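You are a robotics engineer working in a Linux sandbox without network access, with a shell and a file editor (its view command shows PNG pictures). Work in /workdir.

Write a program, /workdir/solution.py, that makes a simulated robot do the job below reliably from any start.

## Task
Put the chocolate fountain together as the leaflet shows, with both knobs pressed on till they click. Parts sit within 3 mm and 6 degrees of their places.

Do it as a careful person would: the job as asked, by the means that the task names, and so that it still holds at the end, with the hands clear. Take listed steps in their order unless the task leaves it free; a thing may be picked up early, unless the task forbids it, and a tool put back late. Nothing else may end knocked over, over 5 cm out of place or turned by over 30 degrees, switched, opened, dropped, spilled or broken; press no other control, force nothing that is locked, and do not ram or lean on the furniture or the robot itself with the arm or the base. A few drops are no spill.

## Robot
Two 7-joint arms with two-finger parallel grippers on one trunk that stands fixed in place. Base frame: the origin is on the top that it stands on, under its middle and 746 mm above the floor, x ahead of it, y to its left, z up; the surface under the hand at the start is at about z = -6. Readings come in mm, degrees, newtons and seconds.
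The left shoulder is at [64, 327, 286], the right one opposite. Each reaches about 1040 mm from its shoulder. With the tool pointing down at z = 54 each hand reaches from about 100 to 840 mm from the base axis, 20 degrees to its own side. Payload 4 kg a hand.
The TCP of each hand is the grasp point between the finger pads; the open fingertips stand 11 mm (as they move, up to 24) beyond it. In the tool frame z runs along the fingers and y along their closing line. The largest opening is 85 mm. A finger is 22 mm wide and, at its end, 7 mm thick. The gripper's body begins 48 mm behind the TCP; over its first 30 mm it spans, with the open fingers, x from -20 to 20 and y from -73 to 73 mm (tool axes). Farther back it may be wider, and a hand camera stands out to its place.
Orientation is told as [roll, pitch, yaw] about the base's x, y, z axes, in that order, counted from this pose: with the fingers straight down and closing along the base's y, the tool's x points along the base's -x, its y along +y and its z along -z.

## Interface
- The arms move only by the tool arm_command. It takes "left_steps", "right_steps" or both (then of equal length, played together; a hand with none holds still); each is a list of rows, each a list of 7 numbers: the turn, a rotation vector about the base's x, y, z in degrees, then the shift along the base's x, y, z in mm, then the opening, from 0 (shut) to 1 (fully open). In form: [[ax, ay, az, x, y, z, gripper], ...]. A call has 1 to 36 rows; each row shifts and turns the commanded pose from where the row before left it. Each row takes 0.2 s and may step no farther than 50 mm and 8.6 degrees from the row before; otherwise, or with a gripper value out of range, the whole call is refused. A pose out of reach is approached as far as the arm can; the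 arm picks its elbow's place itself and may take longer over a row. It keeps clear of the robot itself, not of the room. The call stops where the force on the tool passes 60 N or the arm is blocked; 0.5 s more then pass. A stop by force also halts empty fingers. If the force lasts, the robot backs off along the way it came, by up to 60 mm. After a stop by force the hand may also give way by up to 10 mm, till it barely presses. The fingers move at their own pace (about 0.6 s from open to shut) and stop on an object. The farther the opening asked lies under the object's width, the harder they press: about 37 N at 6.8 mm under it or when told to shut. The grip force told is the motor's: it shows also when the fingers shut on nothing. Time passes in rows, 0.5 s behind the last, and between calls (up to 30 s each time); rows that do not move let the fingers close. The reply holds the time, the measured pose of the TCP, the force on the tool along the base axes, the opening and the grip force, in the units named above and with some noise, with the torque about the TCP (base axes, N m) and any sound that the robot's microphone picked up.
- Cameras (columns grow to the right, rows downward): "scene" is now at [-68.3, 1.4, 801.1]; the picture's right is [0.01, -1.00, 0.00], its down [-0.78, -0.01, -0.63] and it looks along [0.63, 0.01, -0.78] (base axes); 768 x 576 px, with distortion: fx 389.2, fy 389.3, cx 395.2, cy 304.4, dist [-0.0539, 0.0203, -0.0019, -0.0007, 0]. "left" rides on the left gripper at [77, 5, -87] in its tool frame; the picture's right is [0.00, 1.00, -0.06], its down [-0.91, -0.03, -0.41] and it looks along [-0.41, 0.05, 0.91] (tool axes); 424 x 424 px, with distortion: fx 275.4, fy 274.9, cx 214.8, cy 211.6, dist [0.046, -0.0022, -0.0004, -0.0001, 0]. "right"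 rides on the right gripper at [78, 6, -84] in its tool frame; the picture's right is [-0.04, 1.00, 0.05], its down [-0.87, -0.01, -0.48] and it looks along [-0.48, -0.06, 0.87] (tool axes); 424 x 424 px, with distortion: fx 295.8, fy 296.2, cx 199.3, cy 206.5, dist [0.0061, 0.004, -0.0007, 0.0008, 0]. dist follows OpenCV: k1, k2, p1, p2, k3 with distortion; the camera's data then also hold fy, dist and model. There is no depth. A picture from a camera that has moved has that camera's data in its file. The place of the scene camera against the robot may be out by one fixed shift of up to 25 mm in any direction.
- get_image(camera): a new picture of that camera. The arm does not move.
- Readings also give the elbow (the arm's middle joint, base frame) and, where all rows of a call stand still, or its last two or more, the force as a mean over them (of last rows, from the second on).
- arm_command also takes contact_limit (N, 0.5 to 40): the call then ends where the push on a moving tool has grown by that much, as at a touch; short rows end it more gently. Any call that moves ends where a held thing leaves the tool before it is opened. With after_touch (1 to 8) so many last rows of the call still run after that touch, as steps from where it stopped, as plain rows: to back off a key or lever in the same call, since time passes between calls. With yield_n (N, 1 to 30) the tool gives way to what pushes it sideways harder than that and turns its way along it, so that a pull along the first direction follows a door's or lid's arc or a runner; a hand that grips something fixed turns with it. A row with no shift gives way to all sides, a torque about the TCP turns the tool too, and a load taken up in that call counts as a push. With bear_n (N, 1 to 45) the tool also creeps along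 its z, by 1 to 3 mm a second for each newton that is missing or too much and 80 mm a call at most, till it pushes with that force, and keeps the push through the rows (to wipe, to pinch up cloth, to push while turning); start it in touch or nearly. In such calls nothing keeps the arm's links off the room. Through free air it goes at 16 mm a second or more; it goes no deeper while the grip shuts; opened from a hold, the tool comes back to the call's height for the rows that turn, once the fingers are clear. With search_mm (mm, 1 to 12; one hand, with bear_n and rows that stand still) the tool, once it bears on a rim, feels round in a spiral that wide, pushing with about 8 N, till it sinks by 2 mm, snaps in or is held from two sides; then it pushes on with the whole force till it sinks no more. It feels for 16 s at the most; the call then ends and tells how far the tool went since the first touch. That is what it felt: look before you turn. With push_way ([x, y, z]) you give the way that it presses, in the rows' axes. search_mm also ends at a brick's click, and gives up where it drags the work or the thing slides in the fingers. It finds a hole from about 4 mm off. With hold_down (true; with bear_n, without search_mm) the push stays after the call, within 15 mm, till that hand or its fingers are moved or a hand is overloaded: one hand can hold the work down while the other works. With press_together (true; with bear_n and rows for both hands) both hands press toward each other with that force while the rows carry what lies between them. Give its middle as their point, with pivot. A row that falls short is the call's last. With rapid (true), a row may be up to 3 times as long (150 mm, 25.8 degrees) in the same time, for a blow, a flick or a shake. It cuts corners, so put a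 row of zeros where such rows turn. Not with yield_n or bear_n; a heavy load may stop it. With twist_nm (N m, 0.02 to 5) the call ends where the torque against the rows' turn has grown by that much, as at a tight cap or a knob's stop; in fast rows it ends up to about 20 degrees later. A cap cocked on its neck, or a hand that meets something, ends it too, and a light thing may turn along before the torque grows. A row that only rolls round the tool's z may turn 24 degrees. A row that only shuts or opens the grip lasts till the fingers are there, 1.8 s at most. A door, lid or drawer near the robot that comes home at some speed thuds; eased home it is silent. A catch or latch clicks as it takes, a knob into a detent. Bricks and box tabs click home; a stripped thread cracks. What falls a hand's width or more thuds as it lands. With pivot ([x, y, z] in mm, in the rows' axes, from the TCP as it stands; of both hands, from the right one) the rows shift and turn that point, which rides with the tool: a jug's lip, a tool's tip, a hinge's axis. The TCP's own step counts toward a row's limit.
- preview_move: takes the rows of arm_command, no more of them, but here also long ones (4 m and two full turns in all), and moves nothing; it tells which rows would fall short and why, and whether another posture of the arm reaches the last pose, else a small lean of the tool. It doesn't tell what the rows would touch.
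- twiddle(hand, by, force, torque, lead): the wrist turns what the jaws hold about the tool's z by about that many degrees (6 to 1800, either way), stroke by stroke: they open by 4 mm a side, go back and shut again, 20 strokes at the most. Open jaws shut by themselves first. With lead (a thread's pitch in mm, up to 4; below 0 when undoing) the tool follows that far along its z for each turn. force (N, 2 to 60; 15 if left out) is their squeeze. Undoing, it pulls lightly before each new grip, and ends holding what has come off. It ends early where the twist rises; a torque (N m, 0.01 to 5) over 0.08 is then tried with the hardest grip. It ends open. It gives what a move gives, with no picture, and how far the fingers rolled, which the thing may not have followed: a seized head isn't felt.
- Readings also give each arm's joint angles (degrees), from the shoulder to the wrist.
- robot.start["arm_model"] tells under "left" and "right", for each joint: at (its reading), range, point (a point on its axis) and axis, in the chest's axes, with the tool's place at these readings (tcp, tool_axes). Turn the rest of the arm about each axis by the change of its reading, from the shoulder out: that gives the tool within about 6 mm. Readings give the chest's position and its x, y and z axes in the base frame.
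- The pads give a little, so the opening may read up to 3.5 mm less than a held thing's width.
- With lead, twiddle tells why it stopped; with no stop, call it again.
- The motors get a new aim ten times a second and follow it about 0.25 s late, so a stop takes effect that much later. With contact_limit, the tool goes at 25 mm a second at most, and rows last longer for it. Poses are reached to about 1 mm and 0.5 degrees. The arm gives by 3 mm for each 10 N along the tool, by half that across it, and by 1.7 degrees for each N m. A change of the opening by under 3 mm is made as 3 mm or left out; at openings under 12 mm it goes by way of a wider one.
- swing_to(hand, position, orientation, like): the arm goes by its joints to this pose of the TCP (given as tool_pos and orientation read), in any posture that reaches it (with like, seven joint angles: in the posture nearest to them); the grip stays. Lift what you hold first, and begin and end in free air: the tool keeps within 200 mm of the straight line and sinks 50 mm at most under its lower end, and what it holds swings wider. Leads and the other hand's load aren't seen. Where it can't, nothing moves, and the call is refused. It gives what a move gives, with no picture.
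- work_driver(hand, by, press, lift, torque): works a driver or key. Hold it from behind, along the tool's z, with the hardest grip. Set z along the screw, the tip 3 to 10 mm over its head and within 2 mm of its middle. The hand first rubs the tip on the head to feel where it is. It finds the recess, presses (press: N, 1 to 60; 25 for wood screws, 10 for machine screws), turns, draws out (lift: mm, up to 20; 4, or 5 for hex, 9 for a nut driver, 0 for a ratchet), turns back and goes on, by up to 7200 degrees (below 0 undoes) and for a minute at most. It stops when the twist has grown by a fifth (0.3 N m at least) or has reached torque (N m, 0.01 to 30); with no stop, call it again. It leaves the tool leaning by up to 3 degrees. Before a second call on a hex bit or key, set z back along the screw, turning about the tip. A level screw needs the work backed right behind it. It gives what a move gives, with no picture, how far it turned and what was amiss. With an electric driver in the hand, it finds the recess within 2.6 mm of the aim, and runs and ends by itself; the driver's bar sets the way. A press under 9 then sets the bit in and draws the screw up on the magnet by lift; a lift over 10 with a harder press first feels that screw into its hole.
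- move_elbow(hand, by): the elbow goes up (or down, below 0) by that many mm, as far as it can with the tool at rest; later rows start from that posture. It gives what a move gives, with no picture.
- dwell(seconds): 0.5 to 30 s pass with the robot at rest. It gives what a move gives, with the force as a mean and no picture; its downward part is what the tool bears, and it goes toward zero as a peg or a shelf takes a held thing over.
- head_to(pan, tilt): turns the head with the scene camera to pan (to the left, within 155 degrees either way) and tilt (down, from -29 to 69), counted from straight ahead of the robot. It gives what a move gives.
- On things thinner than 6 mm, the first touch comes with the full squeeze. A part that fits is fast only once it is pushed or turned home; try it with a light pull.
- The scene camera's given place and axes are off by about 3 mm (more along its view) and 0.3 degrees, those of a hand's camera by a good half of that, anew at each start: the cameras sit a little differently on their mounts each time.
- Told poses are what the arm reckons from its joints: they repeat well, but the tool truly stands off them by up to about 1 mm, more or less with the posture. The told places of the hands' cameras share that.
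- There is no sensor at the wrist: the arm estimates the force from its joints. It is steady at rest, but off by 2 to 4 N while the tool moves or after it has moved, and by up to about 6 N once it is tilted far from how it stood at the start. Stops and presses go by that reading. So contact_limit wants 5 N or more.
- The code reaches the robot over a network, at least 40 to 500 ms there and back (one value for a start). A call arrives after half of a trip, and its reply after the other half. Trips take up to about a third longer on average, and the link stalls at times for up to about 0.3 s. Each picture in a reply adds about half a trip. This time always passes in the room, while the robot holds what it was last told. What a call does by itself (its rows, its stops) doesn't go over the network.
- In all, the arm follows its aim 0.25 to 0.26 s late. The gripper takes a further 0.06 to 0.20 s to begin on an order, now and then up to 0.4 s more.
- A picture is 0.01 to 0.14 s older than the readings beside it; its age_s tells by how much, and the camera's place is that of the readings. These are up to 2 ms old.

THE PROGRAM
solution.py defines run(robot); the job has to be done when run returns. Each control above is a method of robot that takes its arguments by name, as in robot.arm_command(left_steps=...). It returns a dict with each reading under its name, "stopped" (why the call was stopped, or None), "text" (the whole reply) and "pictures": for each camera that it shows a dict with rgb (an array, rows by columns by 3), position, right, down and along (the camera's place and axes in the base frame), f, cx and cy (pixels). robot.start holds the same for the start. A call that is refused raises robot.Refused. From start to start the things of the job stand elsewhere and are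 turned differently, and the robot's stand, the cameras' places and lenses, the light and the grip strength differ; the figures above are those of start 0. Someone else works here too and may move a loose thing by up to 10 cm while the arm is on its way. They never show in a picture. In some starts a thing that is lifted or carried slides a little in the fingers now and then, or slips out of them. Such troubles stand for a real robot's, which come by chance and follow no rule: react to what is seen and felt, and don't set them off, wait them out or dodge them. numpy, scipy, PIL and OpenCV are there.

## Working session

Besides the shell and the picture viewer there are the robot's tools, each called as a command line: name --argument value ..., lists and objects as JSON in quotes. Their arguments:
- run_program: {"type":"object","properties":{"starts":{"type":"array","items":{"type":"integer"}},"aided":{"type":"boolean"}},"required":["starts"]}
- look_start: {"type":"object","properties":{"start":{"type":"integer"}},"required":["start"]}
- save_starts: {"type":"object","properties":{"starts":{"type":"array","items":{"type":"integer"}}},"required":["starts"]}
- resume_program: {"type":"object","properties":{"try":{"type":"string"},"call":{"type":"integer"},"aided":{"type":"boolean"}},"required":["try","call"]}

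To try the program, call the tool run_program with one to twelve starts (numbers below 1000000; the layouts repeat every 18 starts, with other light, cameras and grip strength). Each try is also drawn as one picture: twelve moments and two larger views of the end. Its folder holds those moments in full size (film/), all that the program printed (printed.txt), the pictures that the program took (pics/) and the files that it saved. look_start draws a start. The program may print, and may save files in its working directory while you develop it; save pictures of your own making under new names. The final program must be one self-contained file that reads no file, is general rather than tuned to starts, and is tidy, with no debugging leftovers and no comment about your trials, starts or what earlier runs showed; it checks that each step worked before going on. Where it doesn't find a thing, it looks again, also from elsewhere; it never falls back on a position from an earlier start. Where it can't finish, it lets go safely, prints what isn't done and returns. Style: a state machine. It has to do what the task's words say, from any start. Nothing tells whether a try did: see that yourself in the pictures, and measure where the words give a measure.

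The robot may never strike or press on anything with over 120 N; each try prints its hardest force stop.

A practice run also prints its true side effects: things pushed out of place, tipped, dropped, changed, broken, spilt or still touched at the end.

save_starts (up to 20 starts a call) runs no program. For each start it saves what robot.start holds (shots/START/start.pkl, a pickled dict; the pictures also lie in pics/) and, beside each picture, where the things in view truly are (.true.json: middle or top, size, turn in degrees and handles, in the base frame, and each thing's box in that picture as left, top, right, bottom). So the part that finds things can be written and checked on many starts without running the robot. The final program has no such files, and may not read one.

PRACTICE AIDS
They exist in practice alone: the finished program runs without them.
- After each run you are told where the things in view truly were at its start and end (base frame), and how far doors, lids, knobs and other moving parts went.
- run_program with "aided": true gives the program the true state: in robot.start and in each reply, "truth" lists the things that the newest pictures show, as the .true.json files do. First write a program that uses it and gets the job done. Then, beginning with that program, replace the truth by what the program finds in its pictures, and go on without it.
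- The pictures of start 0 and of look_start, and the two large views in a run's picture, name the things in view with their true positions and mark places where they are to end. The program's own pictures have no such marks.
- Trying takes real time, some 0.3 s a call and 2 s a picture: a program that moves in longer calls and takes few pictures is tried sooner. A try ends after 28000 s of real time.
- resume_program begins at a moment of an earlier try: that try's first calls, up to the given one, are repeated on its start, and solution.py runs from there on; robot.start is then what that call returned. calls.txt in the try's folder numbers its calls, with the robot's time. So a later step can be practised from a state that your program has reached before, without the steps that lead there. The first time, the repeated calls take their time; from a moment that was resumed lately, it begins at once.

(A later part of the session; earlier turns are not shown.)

View /tmp/s1.png

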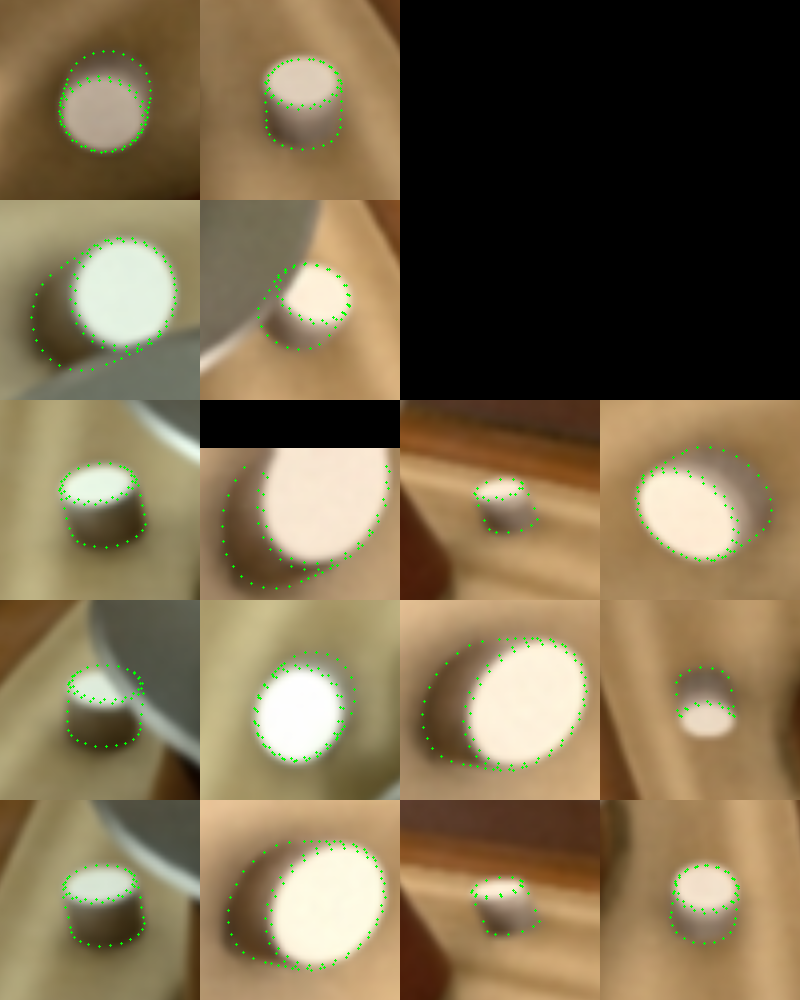

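```bash
cd /workdir && ls && wc -l src/*.py && cat src/g_plan.py && cat /tmp/t.py
```

```text
dev
final_021.py
final_022.py
pics
runs
shots
solution.py
src
src_013
src_015
src_016
src_017
src_018
src_019
src_020
src_021
src_022
start0
tab.py
    21 src/a_head.py
   259 src/b_geom.py
   137 src/c_model.py
   174 src/d_view.py
   106 src/e_find.py
   357 src/e_zbench.py
   279 src/f_arm.py
   175 src/g_plan.py
   512 src/h_job.py
  2020 total
# ------------------------------------------------------------------ planning

# seat: where the part's foot ends, in the fountain's frame; rims: the heights of its foot at which it
# starts to slide over something; top: the highest point under it.
Step = collections.namedtuple("Step", "kind seat rims top")
STEPS = [
    Step("seal ring", (0, 0, 60), (76,), 92),
    Step("auger", (0, 0, 76), (92,), 92),
    Step("tube", (0, 0, 67), (223, 84), 234),
    Step("large tier", (0, 0, 83), (109,), 234),
    Step("tube", (0, 0, 121), (223, 129), 234),
    Step("medium tier", (0, 0, 137), (163,), 234),
    Step("tube", (0, 0, 175), (223, 183), 234),
    Step("small tier", (0, 0, 191), (217,), 237),
    Step("crown", (0, 0, 229), (237,), 237),
    Step("heat knob", (-29.7, 140, 41), (51,), 51),
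    Step("motor knob", (29.7, 140, 41), (51,), 51),
]

# low: how far down the part the pads come; width: the part's width there; tilts: of the tool against its axis;
# inverted: all this counts with the part upside down, and for a tier on the wall of its rim.
Grip = collections.namedtuple("Grip", "low width tilts inverted", defaults=[False])
KNOB_GRIPS = [Grip(7, 26.8, (0, 10, 20, 30, 45)), Grip(4, 26.8, (52, 60, 70)), Grip(3, 26.8, (0, 25, 50, 56), True)]
RIM_GRIP = Grip(3, 4, (0, 25, 40, 52, 62, 68), True)
GRIPS = {
    "seal ring": [Grip(1.2, 46, (0, 10, 20, 30))],
    "auger": [Grip(122, 20.6, (0, 15, 30, 45, 60, 75, 90)),
              *(Grip(low, 20.6, (60, 75, 90, 100)) for low in (100, 80, 60))],
    "tube": [Grip(38.5, 30.4, (15, 30, 45, 52, 60, 70, 80, 90, 98, 106, 114)), Grip(35, 41, (15, 45, 55), True)],
    "large tier": [Grip(25, 46, (30, 45, 52, 60, 70, 80)), RIM_GRIP],
    "medium tier": [Grip(25, 46, (15, 30, 45, 52, 60, 70, 80)), RIM_GRIP],
    "small tier": [Grip(25, 46, (0, 15, 30, 45, 60)), RIM_GRIP],
    "crown": [Grip(14, 54, (0, 15, 30, 45, 60, 75)), Grip(13, 40.4, (0, 25, 50, 56), True)],
    "heat knob": KNOB_GRIPS,
    "motor knob": KNOB_GRIPS,
}
STANDOFF = 70.0
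HOVER = 14.0
SLACK = 18.0
LIFT = 45.0
SQUEEZE = 10.0
RING_SQUEEZE = 9.0
CARRY_COSTS = 1 / np.array([300, 300, 200, 300, 60, 100, 150])
MAST = Body(Block((-160, -70, 0), (40, 70, 880)), Pose())

# Where a part is to be set down from a rise above it, past rims at some heights over that pose.
Target = collections.namedtuple("Target", "pose rise rims")
Plan = collections.namedtuple("Plan", "cost arm part grip pick")


def inverted_frames(part):
    """The frames in which an overturned part is gripped."""
    if part.pose.axis[2] > -0.2:
        return []
    if "tier" not in part.kind:
        return [Pose(UP * part.shape.height, turn([0, 180, 0]))]
    rim, knee = (np.r_[0, part.shape.a[corners].mean(axis=0)] for corners in ([0, 1], [2, -1]))
    return [Pose(knee, turn_onto(UP, rim - knee) @ turn(UP * side)) for side in (0, 180)]


def grip_poses(part, scale):
    """The tool's poses in a part's frame when it holds the part, each with the part's width and the tool's tilt."""
    for low, width, tilts, inverted in GRIPS[part.kind]:
        for frame, tilt in itertools.product(inverted_frames(part) if inverted else [Pose()], tilts):
            axes = tool_axes(0, tilt)
            sine, _, rise = axes[:, 2]
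            beyond = min(12 * np.sqrt(sine), part.shape.radius - 1.5 - 11 * abs(rise) if tilt > 48 else np.inf)
            tips = np.array([beyond, 0, low * scale + 11 * sine + 26 * max(0.0, rise)])
            yield frame @ Pose(tips - tip_reach(width * scale) * axes[:, 2], axes), width * scale, tilt


def crowding(balls, loose, fixed):
    """A cost for how near the hand's balls come to things; only the fingers may come close to what is fixed."""
    fingers, body = balls[balls[:, 3] < 12], balls[balls[:, 3] >= 12]
    finger_room, body_room = gaps(fingers, loose), gaps(body, loose + fixed)
    if finger_room < 2.5 or body_room < 9 or gaps(fingers, fixed) < 0:
        return np.inf
    return 4 * max(0.0, 1 - finger_room / 16) ** 2 + 4 * max(0.0, 1 - body_room / 28) ** 2


def backward(tool):
    return -STANDOFF * tool.axis


class Passage:
    """A way for the tool to come straight to a part's pose and to leave it again."""

    def __init__(self, arm, pose, path, postures, awkwardness, width, scene):
        self.arm, self.pose, self.path, self.postures = arm, pose, path, postures
        self.awkwardness, self.width, self.scene = awkwardness, width, scene

    def cost(self):
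        width, (loose, fixed) = self.width, self.scene
        if gaps(self.arm.link_balls(self.postures), loose + fixed).min() < 12:
            return np.inf
        first, _, tool, last = self.path
        stations = [(hand_balls(round(width + SLACK)), tool.moved((end.p - tool.p) * share))
                    for end in (first, last) for share in (0, 0.15, 0.35, 0.6, 1)]
        stations.append((hand_balls(round(width)), tool))
        balls = [np.c_[pose(local[:, :3]), local[:, 3]] for local, pose in stations]
        return self.awkwardness + crowding(np.concatenate(balls), loose, fixed)


def passages(arm, pose, grip, before, after, width, scene):
    """The passages within the arm's reach, all round the part's axis."""
    found = []
    for azimuth in range(0, 360, 10):
        turned = pose @ Pose(R=turn(UP * azimuth))
        tool = turned @ grip
        path = [tool.moved(shift) for shift in (before(tool), before(tool) / 2, 0, after(tool))]
        joints, costs = map(np.array, zip(*map(arm.postures, path)))
        costs = costs.max(axis=0) + np.abs(np.diff(joints, axis=0)).max(axis=(0, 2)) / 40 + 3 * tool.R[2, 1] ** 2
        for rows in np.split(np.arange(len(costs)), 2):
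            row = rows[costs[rows].argmin()]
            if costs[row] < 7:
                found.append(Passage(arm, turned, path, joints[:, row], costs[row], width, scene))
    return found


def nearest_passage(arm, options):
    """The best of the passages from the arm's present posture; None if none is clear."""
    best, least = None, np.inf
    for passage in sorted(options, key=lambda option: option.awkwardness):
        effort = np.abs(passage.postures[0] - arm.joints) @ CARRY_COSTS
        if effort + passage.awkwardness < least and effort + passage.cost < least:
            best, least = passage, effort + passage.cost
    return best


def plan_move(arm, part, lift, target, scale, scene):
    """The best way for an arm to take a part so that it can be set down on the target; None if there is none."""
    best = Plan(np.inf, *[None] * 4)
    for grip, width, tilt in grip_poses(part, scale):
        picks = tilt / 30 < best.cost and passages(arm, part.pose, grip, backward, lambda _: lift * UP, width, scene)
        places = picks and passages(arm, target.pose, grip, lambda _: target.rise * UP, backward, width, scene)
        if not places:
            continue
        lifted, hovering = np.array([p.postures[-1] for p in picks]), np.array([p.postures[0] for p in places])
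        effort = (np.abs(lifted[:, None] - hovering) @ CARRY_COSTS + np.abs(lifted - arm.rest)[:, 4:5] / 200
                  + tilt / 30 + max(0.0, -arm.side * part.middle[1]) / 300)
        bounds = effort + np.add.outer([p.awkwardness for p in picks], [p.awkwardness for p in places])
        for i, j in zip(*np.unravel_index(np.argsort(bounds, axis=None), bounds.shape)):
            if bounds[i, j] >= best.cost:
                break
            if effort[i, j] + picks[i].cost + places[j].cost < best.cost:
                best = Plan(effort[i, j] + picks[i].cost + places[j].cost, arm, part, grip, picks[i])
    return best if best.arm else None


def vantages(arm, points, earlier, distances, tilts, hiders, rng):
    """Postures from which the arm's camera shows the points, best first.

    Earlier tells for each former view which points it showed, and from which way.
    """
    need = 0.4 ** sum((seen for seen, _ in earlier), np.zeros(len(points)))
    options = []
    for target in rng.choice(points, 500, p=need / need.sum()):
        axes = tool_axes(bearing(target - arm.shoulder) + rng.uniform(-110, 110), rng.uniform(*tilts))
        tool = Pose(target - axes @ (arm.camera.p + rng.uniform(*distances) * arm.camera.axis), axes)
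        joints, costs = arm.postures(tool)
        if costs.min() < 2.5:
            camera = tool @ arm.camera
            x, y, z = camera.local(points).T
            seen = (np.abs(x) < 0.6 * z) & (y > -0.6 * z) & (y < np.where(np.abs(x) < 0.25 * z, 0.5, 0.1) * z)
            for body in hiders:
                seen[seen] = ~body.hides(points[seen], camera.p)
            worth = need * seen * np.minimum(distances[0] / z, z / distances[0])
            for before, way in earlier:
                worth = worth * np.where(before, 0.15 + 0.85 * norm(np.cross(way, unit(camera.p - points))), 1)
            posture = joints[costs.argmin()]
            options.append((worth.sum() / (1 + np.abs(posture - arm.joints).max() / 600), posture))
    return [posture for worth, posture in sorted(options, key=lambda option: -option[0]) if worth > 0]


exec(open('/workdir/dev/offl.py').read())
o=Off('032_start119'); V=o.survey(False); b=o.job.bench; j=o.job
print(b.board_tints)
for i,st in enumerate(STEPS[:10]):
    p=[p for p in b.parts if p.kind==st.kind and not p.seated][0]; p.seated=True; p.pose=Pose(b.at(st.seat))
k=b.lost()[0]; VERB[0]=True
vs=o.span(560,569); places=np.array([715,-181,20])+grid((-150,151),(-150,151),3)
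b.take_stock(vs,places); print(b.hunches(),[(round(float(m),2),x.round()) for _,m,x in sorted(b.glimpses,key=lambda g:-g[1])][:5])
(ways,mid),*_=b.upright_poses(k.shape,places); oth=b.solids(k)
sc=sweep(vs,k.shape,ways,mid,oth)[0]
for i in peaks(sc,mid,8,14): print(mid[i],sc[i])
sc2=sweep([vs[0],vs[2]],k.shape,ways,mid,oth)[0]; true=centred(k.shape,mid[sc2.argmax()],np.eye(3)); print('true',true.middle,sc[sc2.argmax()])
ims=[]
for name,vs in (('local',vs),('s1',o.span(574,638)),('s2',o.span(643,714)),('s3',o.span(719,780)),('s4',o.span(785,850))):
    near=[v for v in vs if v.shows(true.middle[None],oth)[0]]
    m=b.measure(near,true,oth)
    if name=='local': true=m
    print(name,len(near),m.middle,angle_between(m.pose.axis,UP),b.has_colour(k.kind,m,near,oth),b.mark(k.kind,m,near,oth,True),[(v.name[0],round(float(support([v],m,oth)[0]),2),round(norm(v.camera.p-m.middle)),np.median(v.tints(m.pose(m.shape.slim.skin(4)),[Body(m.shape.slim,m.pose),*oth]),axis=0)-b.board_tints[v.name]) for v in near])
    for v in near[:4]:
        u=v.pixels(m.middle).astype(int)*4; im=np.pad(draw(v,[m],4),((100,100),(100,100),(0,0))); ims.append(im[u[1]:u[1]+200,u[0]:u[0]+200])
    while len(ims)%4: ims.append(ims[0]*0)
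sheet(ims,4,'/tmp/s1.png')
```

```bash
cd /workdir && cat src/h_job.py
```

```text
# ------------------------------------------------------------------- the job

PATIENCE = 10
NUDGES = [np.zeros(3), np.zeros(3), *(1.4 * heading(a) for a in (0, 180, 90, 270))]
PRESSES = (14, 19, 24, 29, 34, 39, 45, 45)


class Job:
    """The state machine: each state is a method that returns the next one."""

    def __init__(self, robot):
        self.link = Link(robot)
        self.arms = [Arm(self.link, name) for name in ("left", "right")]
        self.bench = Bench()
        self.rng = np.random.default_rng(0)
        self.todo = list(STEPS)
        self.arm, self.watchers = self.arms[0], []
        self.part = self.plan = self.target = self.place = None
        self.unseen = [Body(Block((200, -900, -50), (1200, 900, 290)), Pose())]
        self.scene_view = self.last_seen = self.trouble = None
        self.shift, self.grip_width, self.snags = np.zeros(3), 0.0, []
        self.setbacks = self.searches = self.carries = self.blocks = 0

    def run(self):
        state = self.overview
        while state:
            try:
                state = state()
            except (Setback, ValueError) as setback:
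                self.trouble, self.setbacks = setback, self.setbacks + 1
                state = [self.recover, self.let_go, self.report][np.clip(self.setbacks - PATIENCE - 3, 0, 2)]

    # --- helpers

    @property
    def step(self):
        return self.todo[0]

    @property
    def seat(self):
        _, seat, rims, top = self.step
        top, *rims = (np.array([top, *rims]) - seat[2]) * self.bench.scale
        return Target(Pose(self.bench.at(seat)), top + HOVER, rims)

    @property
    def clicked(self):
        return bool(self.link.sounds) and self.link.sounds[-1] != "pop"

    @property
    def width(self):
        return self.plan.pick.width

    def lift(self, part):
        """How far a part must go straight up to be free."""
        offset = part.pose.p - self.seat.pose.p
        return max(LIFT, self.seat.rise - offset[2]) if norm(offset[:2]) < 25 else LIFT

    def other(self, arm):
        return self.arms[arm is self.arms[0]]

    def obstacles(self, arm):
        other = self.other(arm)
        known = self.bench.things() + self.bench.ground() if self.bench.fountain else []
        return [MAST, *other.bodies(other.joints), *self.unseen, *known]

    def scene(self, arm, part):
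        """What the hand must keep away from at a part, and what its fingers may come close to."""
        bench, other = self.bench, self.other(arm)
        loose = [body for body in bench.loose() if body is not part]
        return ([MAST, *other.bodies(other.rest), *self.snags, *bench.leaflet, *loose],
                bench.ground() + bench.base() + bench.tower())

    def targets(self, part, direct=True):
        """Where a part may go: its seat, else a free spot on the board, to be taken anew there.

        If it cannot be stood up there, it is laid on its side or aslant so that it tips upright, else upside down.
        """
        bench, shape = self.bench, part.shape
        if direct:
            yield self.seat
        spots = bench.on_board(grid((-60, 101), (-340, 361), 20))
        room = gaps(as_balls(spots + 20 * UP, shape.radius + 15)[:, None], bench.things(part) + self.snags)
        spots = spots[peaks((room + self.rng.uniform(0, 15, len(room))) * (room > 0), spots, 4, 80)]
        for tilt, step in ((0, 360), (90 if shape.can_lie else 55, 45), (180, 360)):
            for axes, middles in zip(*bench.resting(shape, spots, [tilt], step)):
                yield from (Target(centred(shape, middle, axes).pose, LIFT, []) for middle in middles)

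    def travel(self, arm, goal):
        if not arm.travel(goal, self.obstacles(arm)):
            raise Setback(f"there is no clear way for the {arm.name} arm")

    def park(self, arm):
        """Takes an arm to its rest; if there is no way, the other one first."""
        if not arm.resting and not arm.travel(arm.rest, self.obstacles(arm)):
            self.travel(self.other(arm), self.other(arm).rest)
            self.travel(arm, arm.rest)

    def picture(self, name):
        picture = self.link.call("get_image", camera=name)["pictures"][name]
        blockers = [body for arm in self.arms
                    for body in (arm.hand_bodies(arm.pose) if arm.name == name else arm.bodies(arm.joints))]
        return View(picture, name, self.bench.mounts, blockers)

    def aim_camera(self, arm, points, earlier, distances, tilts, extra=()):
        """Brings the arm's camera to where it adds most to earlier views of the points; tells whether it could."""
        obstacles, hiders = [*self.obstacles(arm), *extra], [*self.bench.things(), *extra]
        free = (posture for posture in vantages(arm, points, earlier, distances, tilts, hiders, self.rng)
                if gaps(arm.balls(posture[None]), obstacles)[0] > 18)
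        return any(arm.travel(posture, obstacles, ROOMS[:1]) for posture in itertools.islice(free, 4))

    def look_at(self, arm, points, views, distances):
        """A list with one new view of the points by the arm's camera; empty if the arm can get none."""
        self.arm = arm
        earlier = [(view.shows(points, self.bench.things()), unit(view.camera.p - points)) for view in views]
        return [self.picture(arm.name)] if self.aim_camera(arm, points, earlier, distances, (-15, 65)) else []

    def comb(self, arms, looks, distances, points, places):
        """Has each of the arms take some looks at the points, and seeks the lost parts at the places."""
        bench, seat = self.bench, self.seat
        tallest = max([70, *(part.shape.height for part in bench.lost())])
        self.unseen = [Body(Block((*TABLE[0], -50), (*TABLE[1], tallest)), bench.board)]
        feet = [MAST, *(arm.bodies(arm.rest)[0] for arm in self.arms)]
        points, places = (spots[gaps(as_balls(spots * [1, 1, 0])[:, None], feet) > 10] for spots in (points, places))
        points[:, 2] = bench.floor(points) + 15
        views = []
        for arm in arms:
            self.park(self.other(arm))
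            if norm((points - seat.pose.p)[:, :2]).min() < 40:
                for _ in range(2):
                    views += self.look_at(arm, np.array(circle(seat.pose.p + 20 * UP, 35)), views, (220, 280))
            for _ in range(looks):
                views += self.look_at(arm, points, views, distances)
            self.park(arm)
        bench.follow_base(views, [])
        bench.take_stock([self.picture("scene"), *views], places, self.seat, self.step.kind)
        self.unseen = []

    def look_at_fountain(self, part):
        """Views by the working and the watching hand, each laid on the fountain so that its camera's errors cancel."""
        views = [self.picture(arm.name) for arm in (self.arm, *self.watchers)]
        if self.bench.follow_base(views, [part]):
            raise Setback("the fountain's base has been moved")
        views[0].shift = self.shift
        for view, spread in zip(views, [(0.5, 0.5, 0.3), (1.5, 1.5, 1)]):
            self.bench.register(view, self.seat.pose.p, [part], spread)
        self.shift = views[0].shift
        log("shifts", *[view.shift for view in views], angle_between(views[0].camera.p - part.middle, views[-1].camera.p - part.middle), quiet=True)
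        return views

    def look_at_part(self):
        """Measures the chosen part anew from where the hand is; gives the pose in which to grip it."""
        part, pick = self.part, self.plan.pick
        self.bench.relocate(part, [self.picture(self.arm.name)])
        if not part.pose:
            raise Setback(f"the {part.kind} is not where it was")
        if angle_between(part.pose.axis, pick.pose.axis) > 25:
            raise Setback(f"the {part.kind} lies another way round")
        return Pose(part.pose.p, turn_onto(pick.pose.axis, part.pose.axis) @ pick.pose.R) @ self.plan.grip

    def tool_over_target(self, height):
        """The tool's pose that holds the part squarely at a height over its target."""
        held, target = self.arm.held.pose, self.target.pose
        foot = target.p - self.shift + NUDGES[self.blocks] + UP * height
        return Pose(foot, turn_onto(held.axis, target.axis) @ held.R) @ self.arm.load.pose.inverse()

    def height_over_target(self):
        return (self.arm.held.pose.p + self.shift - self.target.pose.p)[2]

    def engaged(self):
        """Whether the part is so far down that it may be let go."""
        return self.height_over_target() < min(self.target.rims, default=30) - 3.5

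    # --- states

    def overview(self):
        """Clears the head camera's view, and finds the fountain's base and the leaflet roughly."""
        bench = self.bench
        for arm in self.arms:
            if arm.pose.p[2] < 365:
                arm.glide(arm.pose.moved(UP * (370 - arm.pose.p[2])))
        for arm in self.arms:
            self.park(arm)
        bench.mounts["scene"] = Pose()
        for pan, tilt in np.roll([(0, 52), (-15, 48), (15, 48), (0, 40)], -self.setbacks, axis=0).tolist():
            self.link.call("head_to", pan=pan, tilt=tilt)
            view = self.picture("scene")
            found = find_fountain([view], grid((300, 850), (-350, 350), 5, 8), range(-90, 90, 3))
            leaflet = found and find_leaflet(view, found[0], found[0].p[2] - 14)
            if leaflet:
                bench.fountain, bench.board, bench.scale = found[0], *found
                bench.leaflet, self.scene_view = leaflet, view
                self.unseen = [Body(Block((-220, -500, -50), (270, 520, 170)), bench.fountain)]
                return self.survey
        raise Setback("the fountain's base and its leaflet are not in sight")

    def survey(self):
        """Looks at the base and the board with both hands, measures them, and finds the parts."""
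        bench, scene = self.bench, self.scene_view
        base = bench.at([*circle((0, 0, 90), 95)[::3], *DISCS, (0, 0, 92)]) + UP
        board = bench.at(grid((-200, 250), (-440, 470), 40, 15))
        close, wide = [], []
        for arm in self.arms:
            own = []
            for distances in ((300, 340), (230, 280), (230, 280)):
                own += self.look_at(arm, base, own, distances)
            close += own
            half = board[arm.side * bench.fountain.local(board)[:, 1] > -40]
            for _ in range(4):
                wide += self.look_at(arm, half, close + wide, (310, 420))
            self.park(arm)
        rough, yaw = bench.fountain, round(bearing(bench.fountain.R[:, 0]))
        places = np.concatenate([grid((-40, 40), (-40, 40), 3, z) + rough.p * [1, 1, 0] for z in (-8, 0, 8, 16, 24)])
        found = find_fountain(close[::2], places, range(yaw - 8, yaw + 9))
        if not found:
            raise Setback("the hands' cameras do not show the fountain's base")
        bench.fountain, bench.board, bench.scale = found[0], *found
        bench.mounts["scene"] = Pose((bench.fountain.p - rough.p) @ scene.told.R)
        views = [scene, *close, *wide]
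        bench.calibrate(views, (9, 6, 4.5, 3, 2.25, 1.5))
        bench.leaflet = find_leaflet(scene, bench.fountain, bench.at(BOARD[0])[2]) or bench.leaflet
        bench.learn_tints(views)
        bench.parts = [Part(kind, shape) for kind, shape in part_shapes(bench.scale).items()
                       for step in STEPS if step.kind == kind]
        bench.take_stock(views, bench.at(grid((-240, 280), (-500, 520), 3.5)))
        bench.calibrate(views, (2.25, 1.5, 1.5))
        self.unseen, self.searches = [], 1
        return self.inspect

    def choose(self):
        """Counts a step as done once its part sits; else picks the part, the hand and the grip for it."""
        if not self.todo:
            return self.finish
        if self.clicked and "knob" in self.step.kind:
            return self.advance
        bench = self.bench
        ready = [part for part in bench.loose() if part.kind == self.step.kind]
        for part in ready:
            if sits(part, self.seat):
                self.part = part
                return self.press if "knob" in part.kind else self.advance
        if self.setbacks >= PATIENCE:
            return self.finish
        if bench.lost() and self.searches < (2 if ready else 5):
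            return self.search
        if not ready:
            self.trouble = f"the {self.step.kind} is nowhere to be seen, or cannot be taken"
            return self.finish
        for target in self.targets(ready[0]):
            plans = [plan_move(arm, part, self.lift(part), target, bench.scale, self.scene(arm, part))
                     for arm in self.arms for part in ready]
            self.plan = min(filter(None, plans), key=lambda plan: plan.cost, default=None)
            if self.plan:
                self.arm, self.part, self.last_seen = self.plan.arm, self.plan.part, self.plan.part.middle
                return self.reach
        self.snags, self.last_seen, ready[0].pose = [], ready[0].middle, None
        raise Setback(f"there is no way to take the {self.step.kind}")

    def search(self):
        """Looks again for the lost parts: first where one was last, then all over the table."""
        self.searches += 1
        if self.searches == 1 and self.last_seen is not None:
            points, places = (self.last_seen + grid((-150, 151), (-150, 151), step) for step in (25, 3))
            self.comb([self.arm], 3, (280, 380), points, places)
        else:
            points, places = (self.bench.on_board(grid(*zip(*TABLE), step)) for step in (45, 3.5))
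            self.comb(self.arms, 6, (280, 380), points, places)
        return self.inspect

    def inspect(self):
        """Takes a closer look wherever a lost part seems to be."""
        for spot in self.bench.hunches():
            if self.bench.lost():
                log("hunch", spot)
                points, places = (spot + grid((-36, 37), (-36, 37), step) for step in (18, 3))
                self.comb([self.arms[int(spot[1] < 0)]], 3, (230, 340), points, places)
        return self.choose

    def reach(self):
        """Brings the open hand before the part."""
        self.park(self.other(self.arm))
        self.travel(self.arm, self.plan.pick.postures[0])
        return self.grasp

    def grasp(self):
        """Closes in on the part, looking at it on the way, grips it and lifts it."""
        arm, part, width = self.arm, self.part, self.width
        tool = self.look_at_part()
        arm.set_opening(width + SLACK)
        for distance in (35, 0):
            if not arm.glide(tool.moved(-distance * tool.axis), 20, touch=7):
                self.snags += [Body(pad, arm.pose.moved(3 * tool.axis)) for pad in finger_blocks(arm.width)[:2]]
                part.pose = None
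                raise Setback(f"the hand met something on its way to the {part.kind}")
            tool = self.look_at_part()
        if part.kind == "seal ring":
            arm.glide(tool.moved(-(1 + 0.5 * min(self.setbacks, 3)) * part.pose.axis), 10)
            arm.set_opening(width - RING_SQUEEZE, 8)
            arm.least_width = 0.0
        else:
            arm.glide(tool, 10)
            arm.set_opening(width - SQUEEZE)
            arm.least_width = width - 0.8 * SQUEEZE
        log("grasp", width, arm.width, arm.reading("finger_force"))
        lifted, pose, part.pose = tool.moved(UP * self.lift(part)), part.pose, None
        if not arm.least_width < arm.width < width + 3:
            raise Setback(f"the fingers have not closed on the {part.kind}")
        arm.load = Body(part.shape, (tool if part.kind == "seal ring" else arm.pose).inverse() @ pose)
        self.searches, self.carries, self.snags, self.grip_width = 0, 0, [], arm.width
        self.link.sounds.clear()
        arm.glide(lifted, 25, touch=15)
        return self.carry

    def carry(self):
        """Takes the part over its seat, or over a free spot if it cannot be seated with this grip."""
        arm, part = self.arm, self.part
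        self.park(self.other(arm))
        self.carries, self.blocks, self.shift, self.watchers = self.carries + 1, 0, np.zeros(3), []
        direct = self.carries <= 3 and self.setbacks < PATIENCE and arm.width > self.grip_width - 2
        for self.target in self.targets(part, direct):
            self.place = nearest_passage(arm, passages(arm, self.target.pose, arm.load.pose.inverse(),
                                                       lambda _: self.target.rise * UP, backward, self.width,
                                                       self.scene(arm, part)))
            if self.place:
                log("carry", self.target.pose.p, self.place.cost)
                self.travel(arm, self.place.postures[0])
                return self.watch if self.target.rims else self.align
        raise Setback(f"there is no way to set the {part.kind} down")

    def watch(self):
        """Brings the idle hand to where it sees the held part and its target from another side."""
        arm, idle, shape, (pose, rise, _) = self.arm, self.other(self.arm), self.part.shape, self.target
        skin = shape.skin(12)
        points = np.concatenate([arm.held.pose(skin), pose(skin)])
        work = [body for joints in self.place.postures[[0, 2, 3]] for body in arm.bodies(joints)]
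        self.unseen = [Body(shape.filled, pose.moved(UP * height)) for height in np.linspace(0, rise, 5)]
        own = [(True, unit((arm.pose @ arm.camera).p - arm.held.middle))] * 2
        if any(self.aim_camera(idle, points, own, distances, (15, 88), work) for distances in ((220, 290), (290, 400))):
            self.watchers = [idle]
        self.unseen = []
        return self.align

    def align(self):
        """Measures how the part sits in the fingers, and where it is against the fountain."""
        arm, kind = self.arm, self.part.kind
        views = self.look_at_fountain(arm.held)
        tool = arm.pose.moved(self.shift)
        expected = Body(self.part.shape, tool @ arm.load.pose)
        if kind == "seal ring":
            seen = self.bench.locate_held_ring(views[0], expected, tool, arm.width)
            if not seen:
                arm.load = None
        else:
            seen = abs(arm.width - self.grip_width) < 2 and self.bench.locate_held(kind, views, expected, tool)
        if seen:
            arm.load.pose = tool.inverse() @ seen.pose
        elif self.target.rims or not arm.load:
            raise Setback(f"the {kind} does not show between the pads")
        return self.lower

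    def lower(self):
        """Lowers the part to just above the next rim, or gently past it, or onto its seat."""
        arm, height, ring = self.arm, self.height_over_target(), self.part.kind == "seal ring"
        rim = max((rim for rim in self.target.rims if rim < height + 1), default=None)
        if rim is None:
            stages, then = [(3, 12), (1.5 if ring else -8, 4)], self.release
        elif height > rim + 9:
            stages, then = [(rim + 5, 25)], self.align
        elif ring and arm.opening < self.width - RING_SQUEEZE / 2:
            stages, then = [(rim + 1, 8)], self.ease
        else:
            stages, then = [(rim - 4, 5)], self.lower
        for goal, speed in [(height, 15), *stages]:
            if not arm.glide(self.tool_over_target(goal), speed, touch=6):
                log("touch", self.height_over_target(), goal, arm.reading("contact_force"))
                return self.release if self.engaged() else self.feel if "knob" in self.part.kind else self.retry
        return then

    def feel(self):
        """Feels with the knob's hole for the shaft that it has come down on."""
        self.arm.hold(5, bear_n=8, search_mm=2.5, push_way=[0, 0, -1])
        self.arm.aim = self.arm.pose
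        log("feel", self.height_over_target())
        return self.release if self.engaged() else self.retry

    def ease(self):
        """Lets the ring spring back far enough to pass over the boss."""
        self.arm.set_opening(self.width - RING_SQUEEZE / 2 + 0.5)
        return self.lower

    def retry(self):
        """Lifts a part that has caught on something, to aim it anew."""
        if self.blocks + 1 == len(NUDGES):
            raise Setback(f"the {self.part.kind} does not go down")
        self.blocks += 1
        self.arm.glide(self.arm.aim.moved(7 * UP), 15)
        return self.align

    def release(self):
        """Opens the fingers, with the ring's at an even height, and draws the hand back."""
        arm, part = self.arm, self.part
        log("release", self.height_over_target(), arm.reading("contact_force"))
        part.pose, self.last_seen, arm.load = arm.held.pose, arm.held.middle, None
        if part.kind == "seal ring":
            widths = np.linspace(arm.opening, OPEN, 7)
            arm.rows([np.r_[0, 0, 0, -change * arm.aim.axis] for change in np.diff(tip_reach(widths))], widths[1:])
        else:
            arm.set_opening(self.width + SLACK, 1 if self.target.rims else 9)
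        arm.glide(arm.aim.moved(backward(arm.aim)), 50)
        arm.set_opening(OPEN)
        if not self.target.rims:
            raise Setback(f"the {part.kind} had to be set aside")
        return self.verify

    def verify(self):
        """Sees whether the part has come to rest on its seat."""
        part = self.part
        released, part.pose = Body(part.shape, part.pose), None
        self.bench.locate_over(part, self.look_at_fountain(released), self.seat)
        if not (part.pose and sits(part, self.seat)):
            part.pose = None
            raise Setback(f"the {part.kind} does not sit in its place")
        return self.choose

    def press(self):
        """Presses the knob with the shut fingertips, harder and harder till it clicks."""
        knob = self.part
        tips = Pose(UP * (knob.shape.height + tip_reach(0)), tool_axes(0, 0))
        for arm in (self.arm, self.other(self.arm)):
            ways = passages(arm, self.seat.pose, tips, backward, backward, 0, self.scene(arm, knob))
            way = nearest_passage(arm, ways)
            if way:
                break
        else:
            raise Setback(f"there is no way to press the {knob.kind}")
        self.arm, (above, _, touching, _) = arm, way.path
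        self.park(self.other(arm))
        arm.set_opening(0)
        self.travel(arm, way.postures[0])
        if arm.glide(touching.moved(5 * UP), 25, touch=7) and not arm.glide(touching.moved(-5 * UP), 5, touch=6):
            for force in PRESSES:
                if not self.clicked:
                    arm.hold(7, bear_n=force)
                    log("press", force, arm.pose.p - touching.p, arm.reading("contact_force"))
        arm.glide(above, 50)
        arm.glide(Pose(arm.aim.p + above.p - arm.pose.p, above.R), 50)
        arm.set_opening(OPEN)
        if not self.clicked:
            knob.pose = None
            raise Setback(f"the {knob.kind} has not clicked")
        return self.advance

    def advance(self):
        """Goes on to the leaflet's next step."""
        self.part.pose, self.part.seated = self.part.pose or self.seat.pose, True
        self.todo.pop(0)
        self.link.sounds.clear()
        self.setbacks, self.searches, self.last_seen = 0, 0, None
        for arm in self.arms:
            arm.shunned.clear()
        return self.choose

    def recover(self):
        """Gets the hand clear after a setback, and goes on from what is known."""
        arm = self.arm
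        for either in self.arms:
            either.shunned.append(either.goal)
        if self.bench.parts:
            self.unseen = []
        if arm.load:
            arm.hold(1)
            if norm((arm.held.pose.p - self.seat.pose.p)[:2]) < 25:
                rise = self.seat.rise - (arm.held.pose.p - self.seat.pose.p)[2]
                if rise > 2 and not arm.glide(arm.aim.moved(rise * UP), 25, touch=15):
                    return self.release
            return self.carry
        if arm.loss is not None:
            self.last_seen, arm.loss = arm.loss, None
        if self.plan and arm.opening < self.width:
            arm.set_opening(self.width + SLACK)
        hand = hand_balls(round(OPEN))
        poses = [arm.aim.moved(shift) for shift in (0, backward(arm.aim))]
        here, back = gaps(np.array([np.c_[pose(hand[:, :3]), hand[:, 3]] for pose in poses]), self.obstacles(arm))
        if back > min(here, 10):
            arm.glide(poses[1], 25, touch=15)
        arm.set_opening(OPEN)
        return self.choose if self.bench.parts else self.overview if self.setbacks < 4 else self.finish

    def let_go(self):
        """Gives up: sets what the hand still holds down right where it is."""
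        arm = self.arm
        if arm.load:
            arm.load = None
            arm.glide(arm.aim.moved(UP * (self.bench.on_board(BOARD[0])[2] - arm.aim.p[2])), 20, touch=7)
            arm.set_opening(self.width + SLACK, 9)
            arm.glide(arm.aim.moved(backward(arm.aim)), 25, touch=15)
        return self.finish

    def finish(self):
        """Takes both hands away from the work."""
        for arm in self.arms:
            self.park(arm)
        return self.report

    def report(self):
        if self.todo:
            print(f"Not done: {', '.join(step.kind for step in self.todo)} ({self.trouble}).")
        else:
            print("The fountain is put together, and both knobs have clicked.")


def run(robot):
    Job(robot).run()
```

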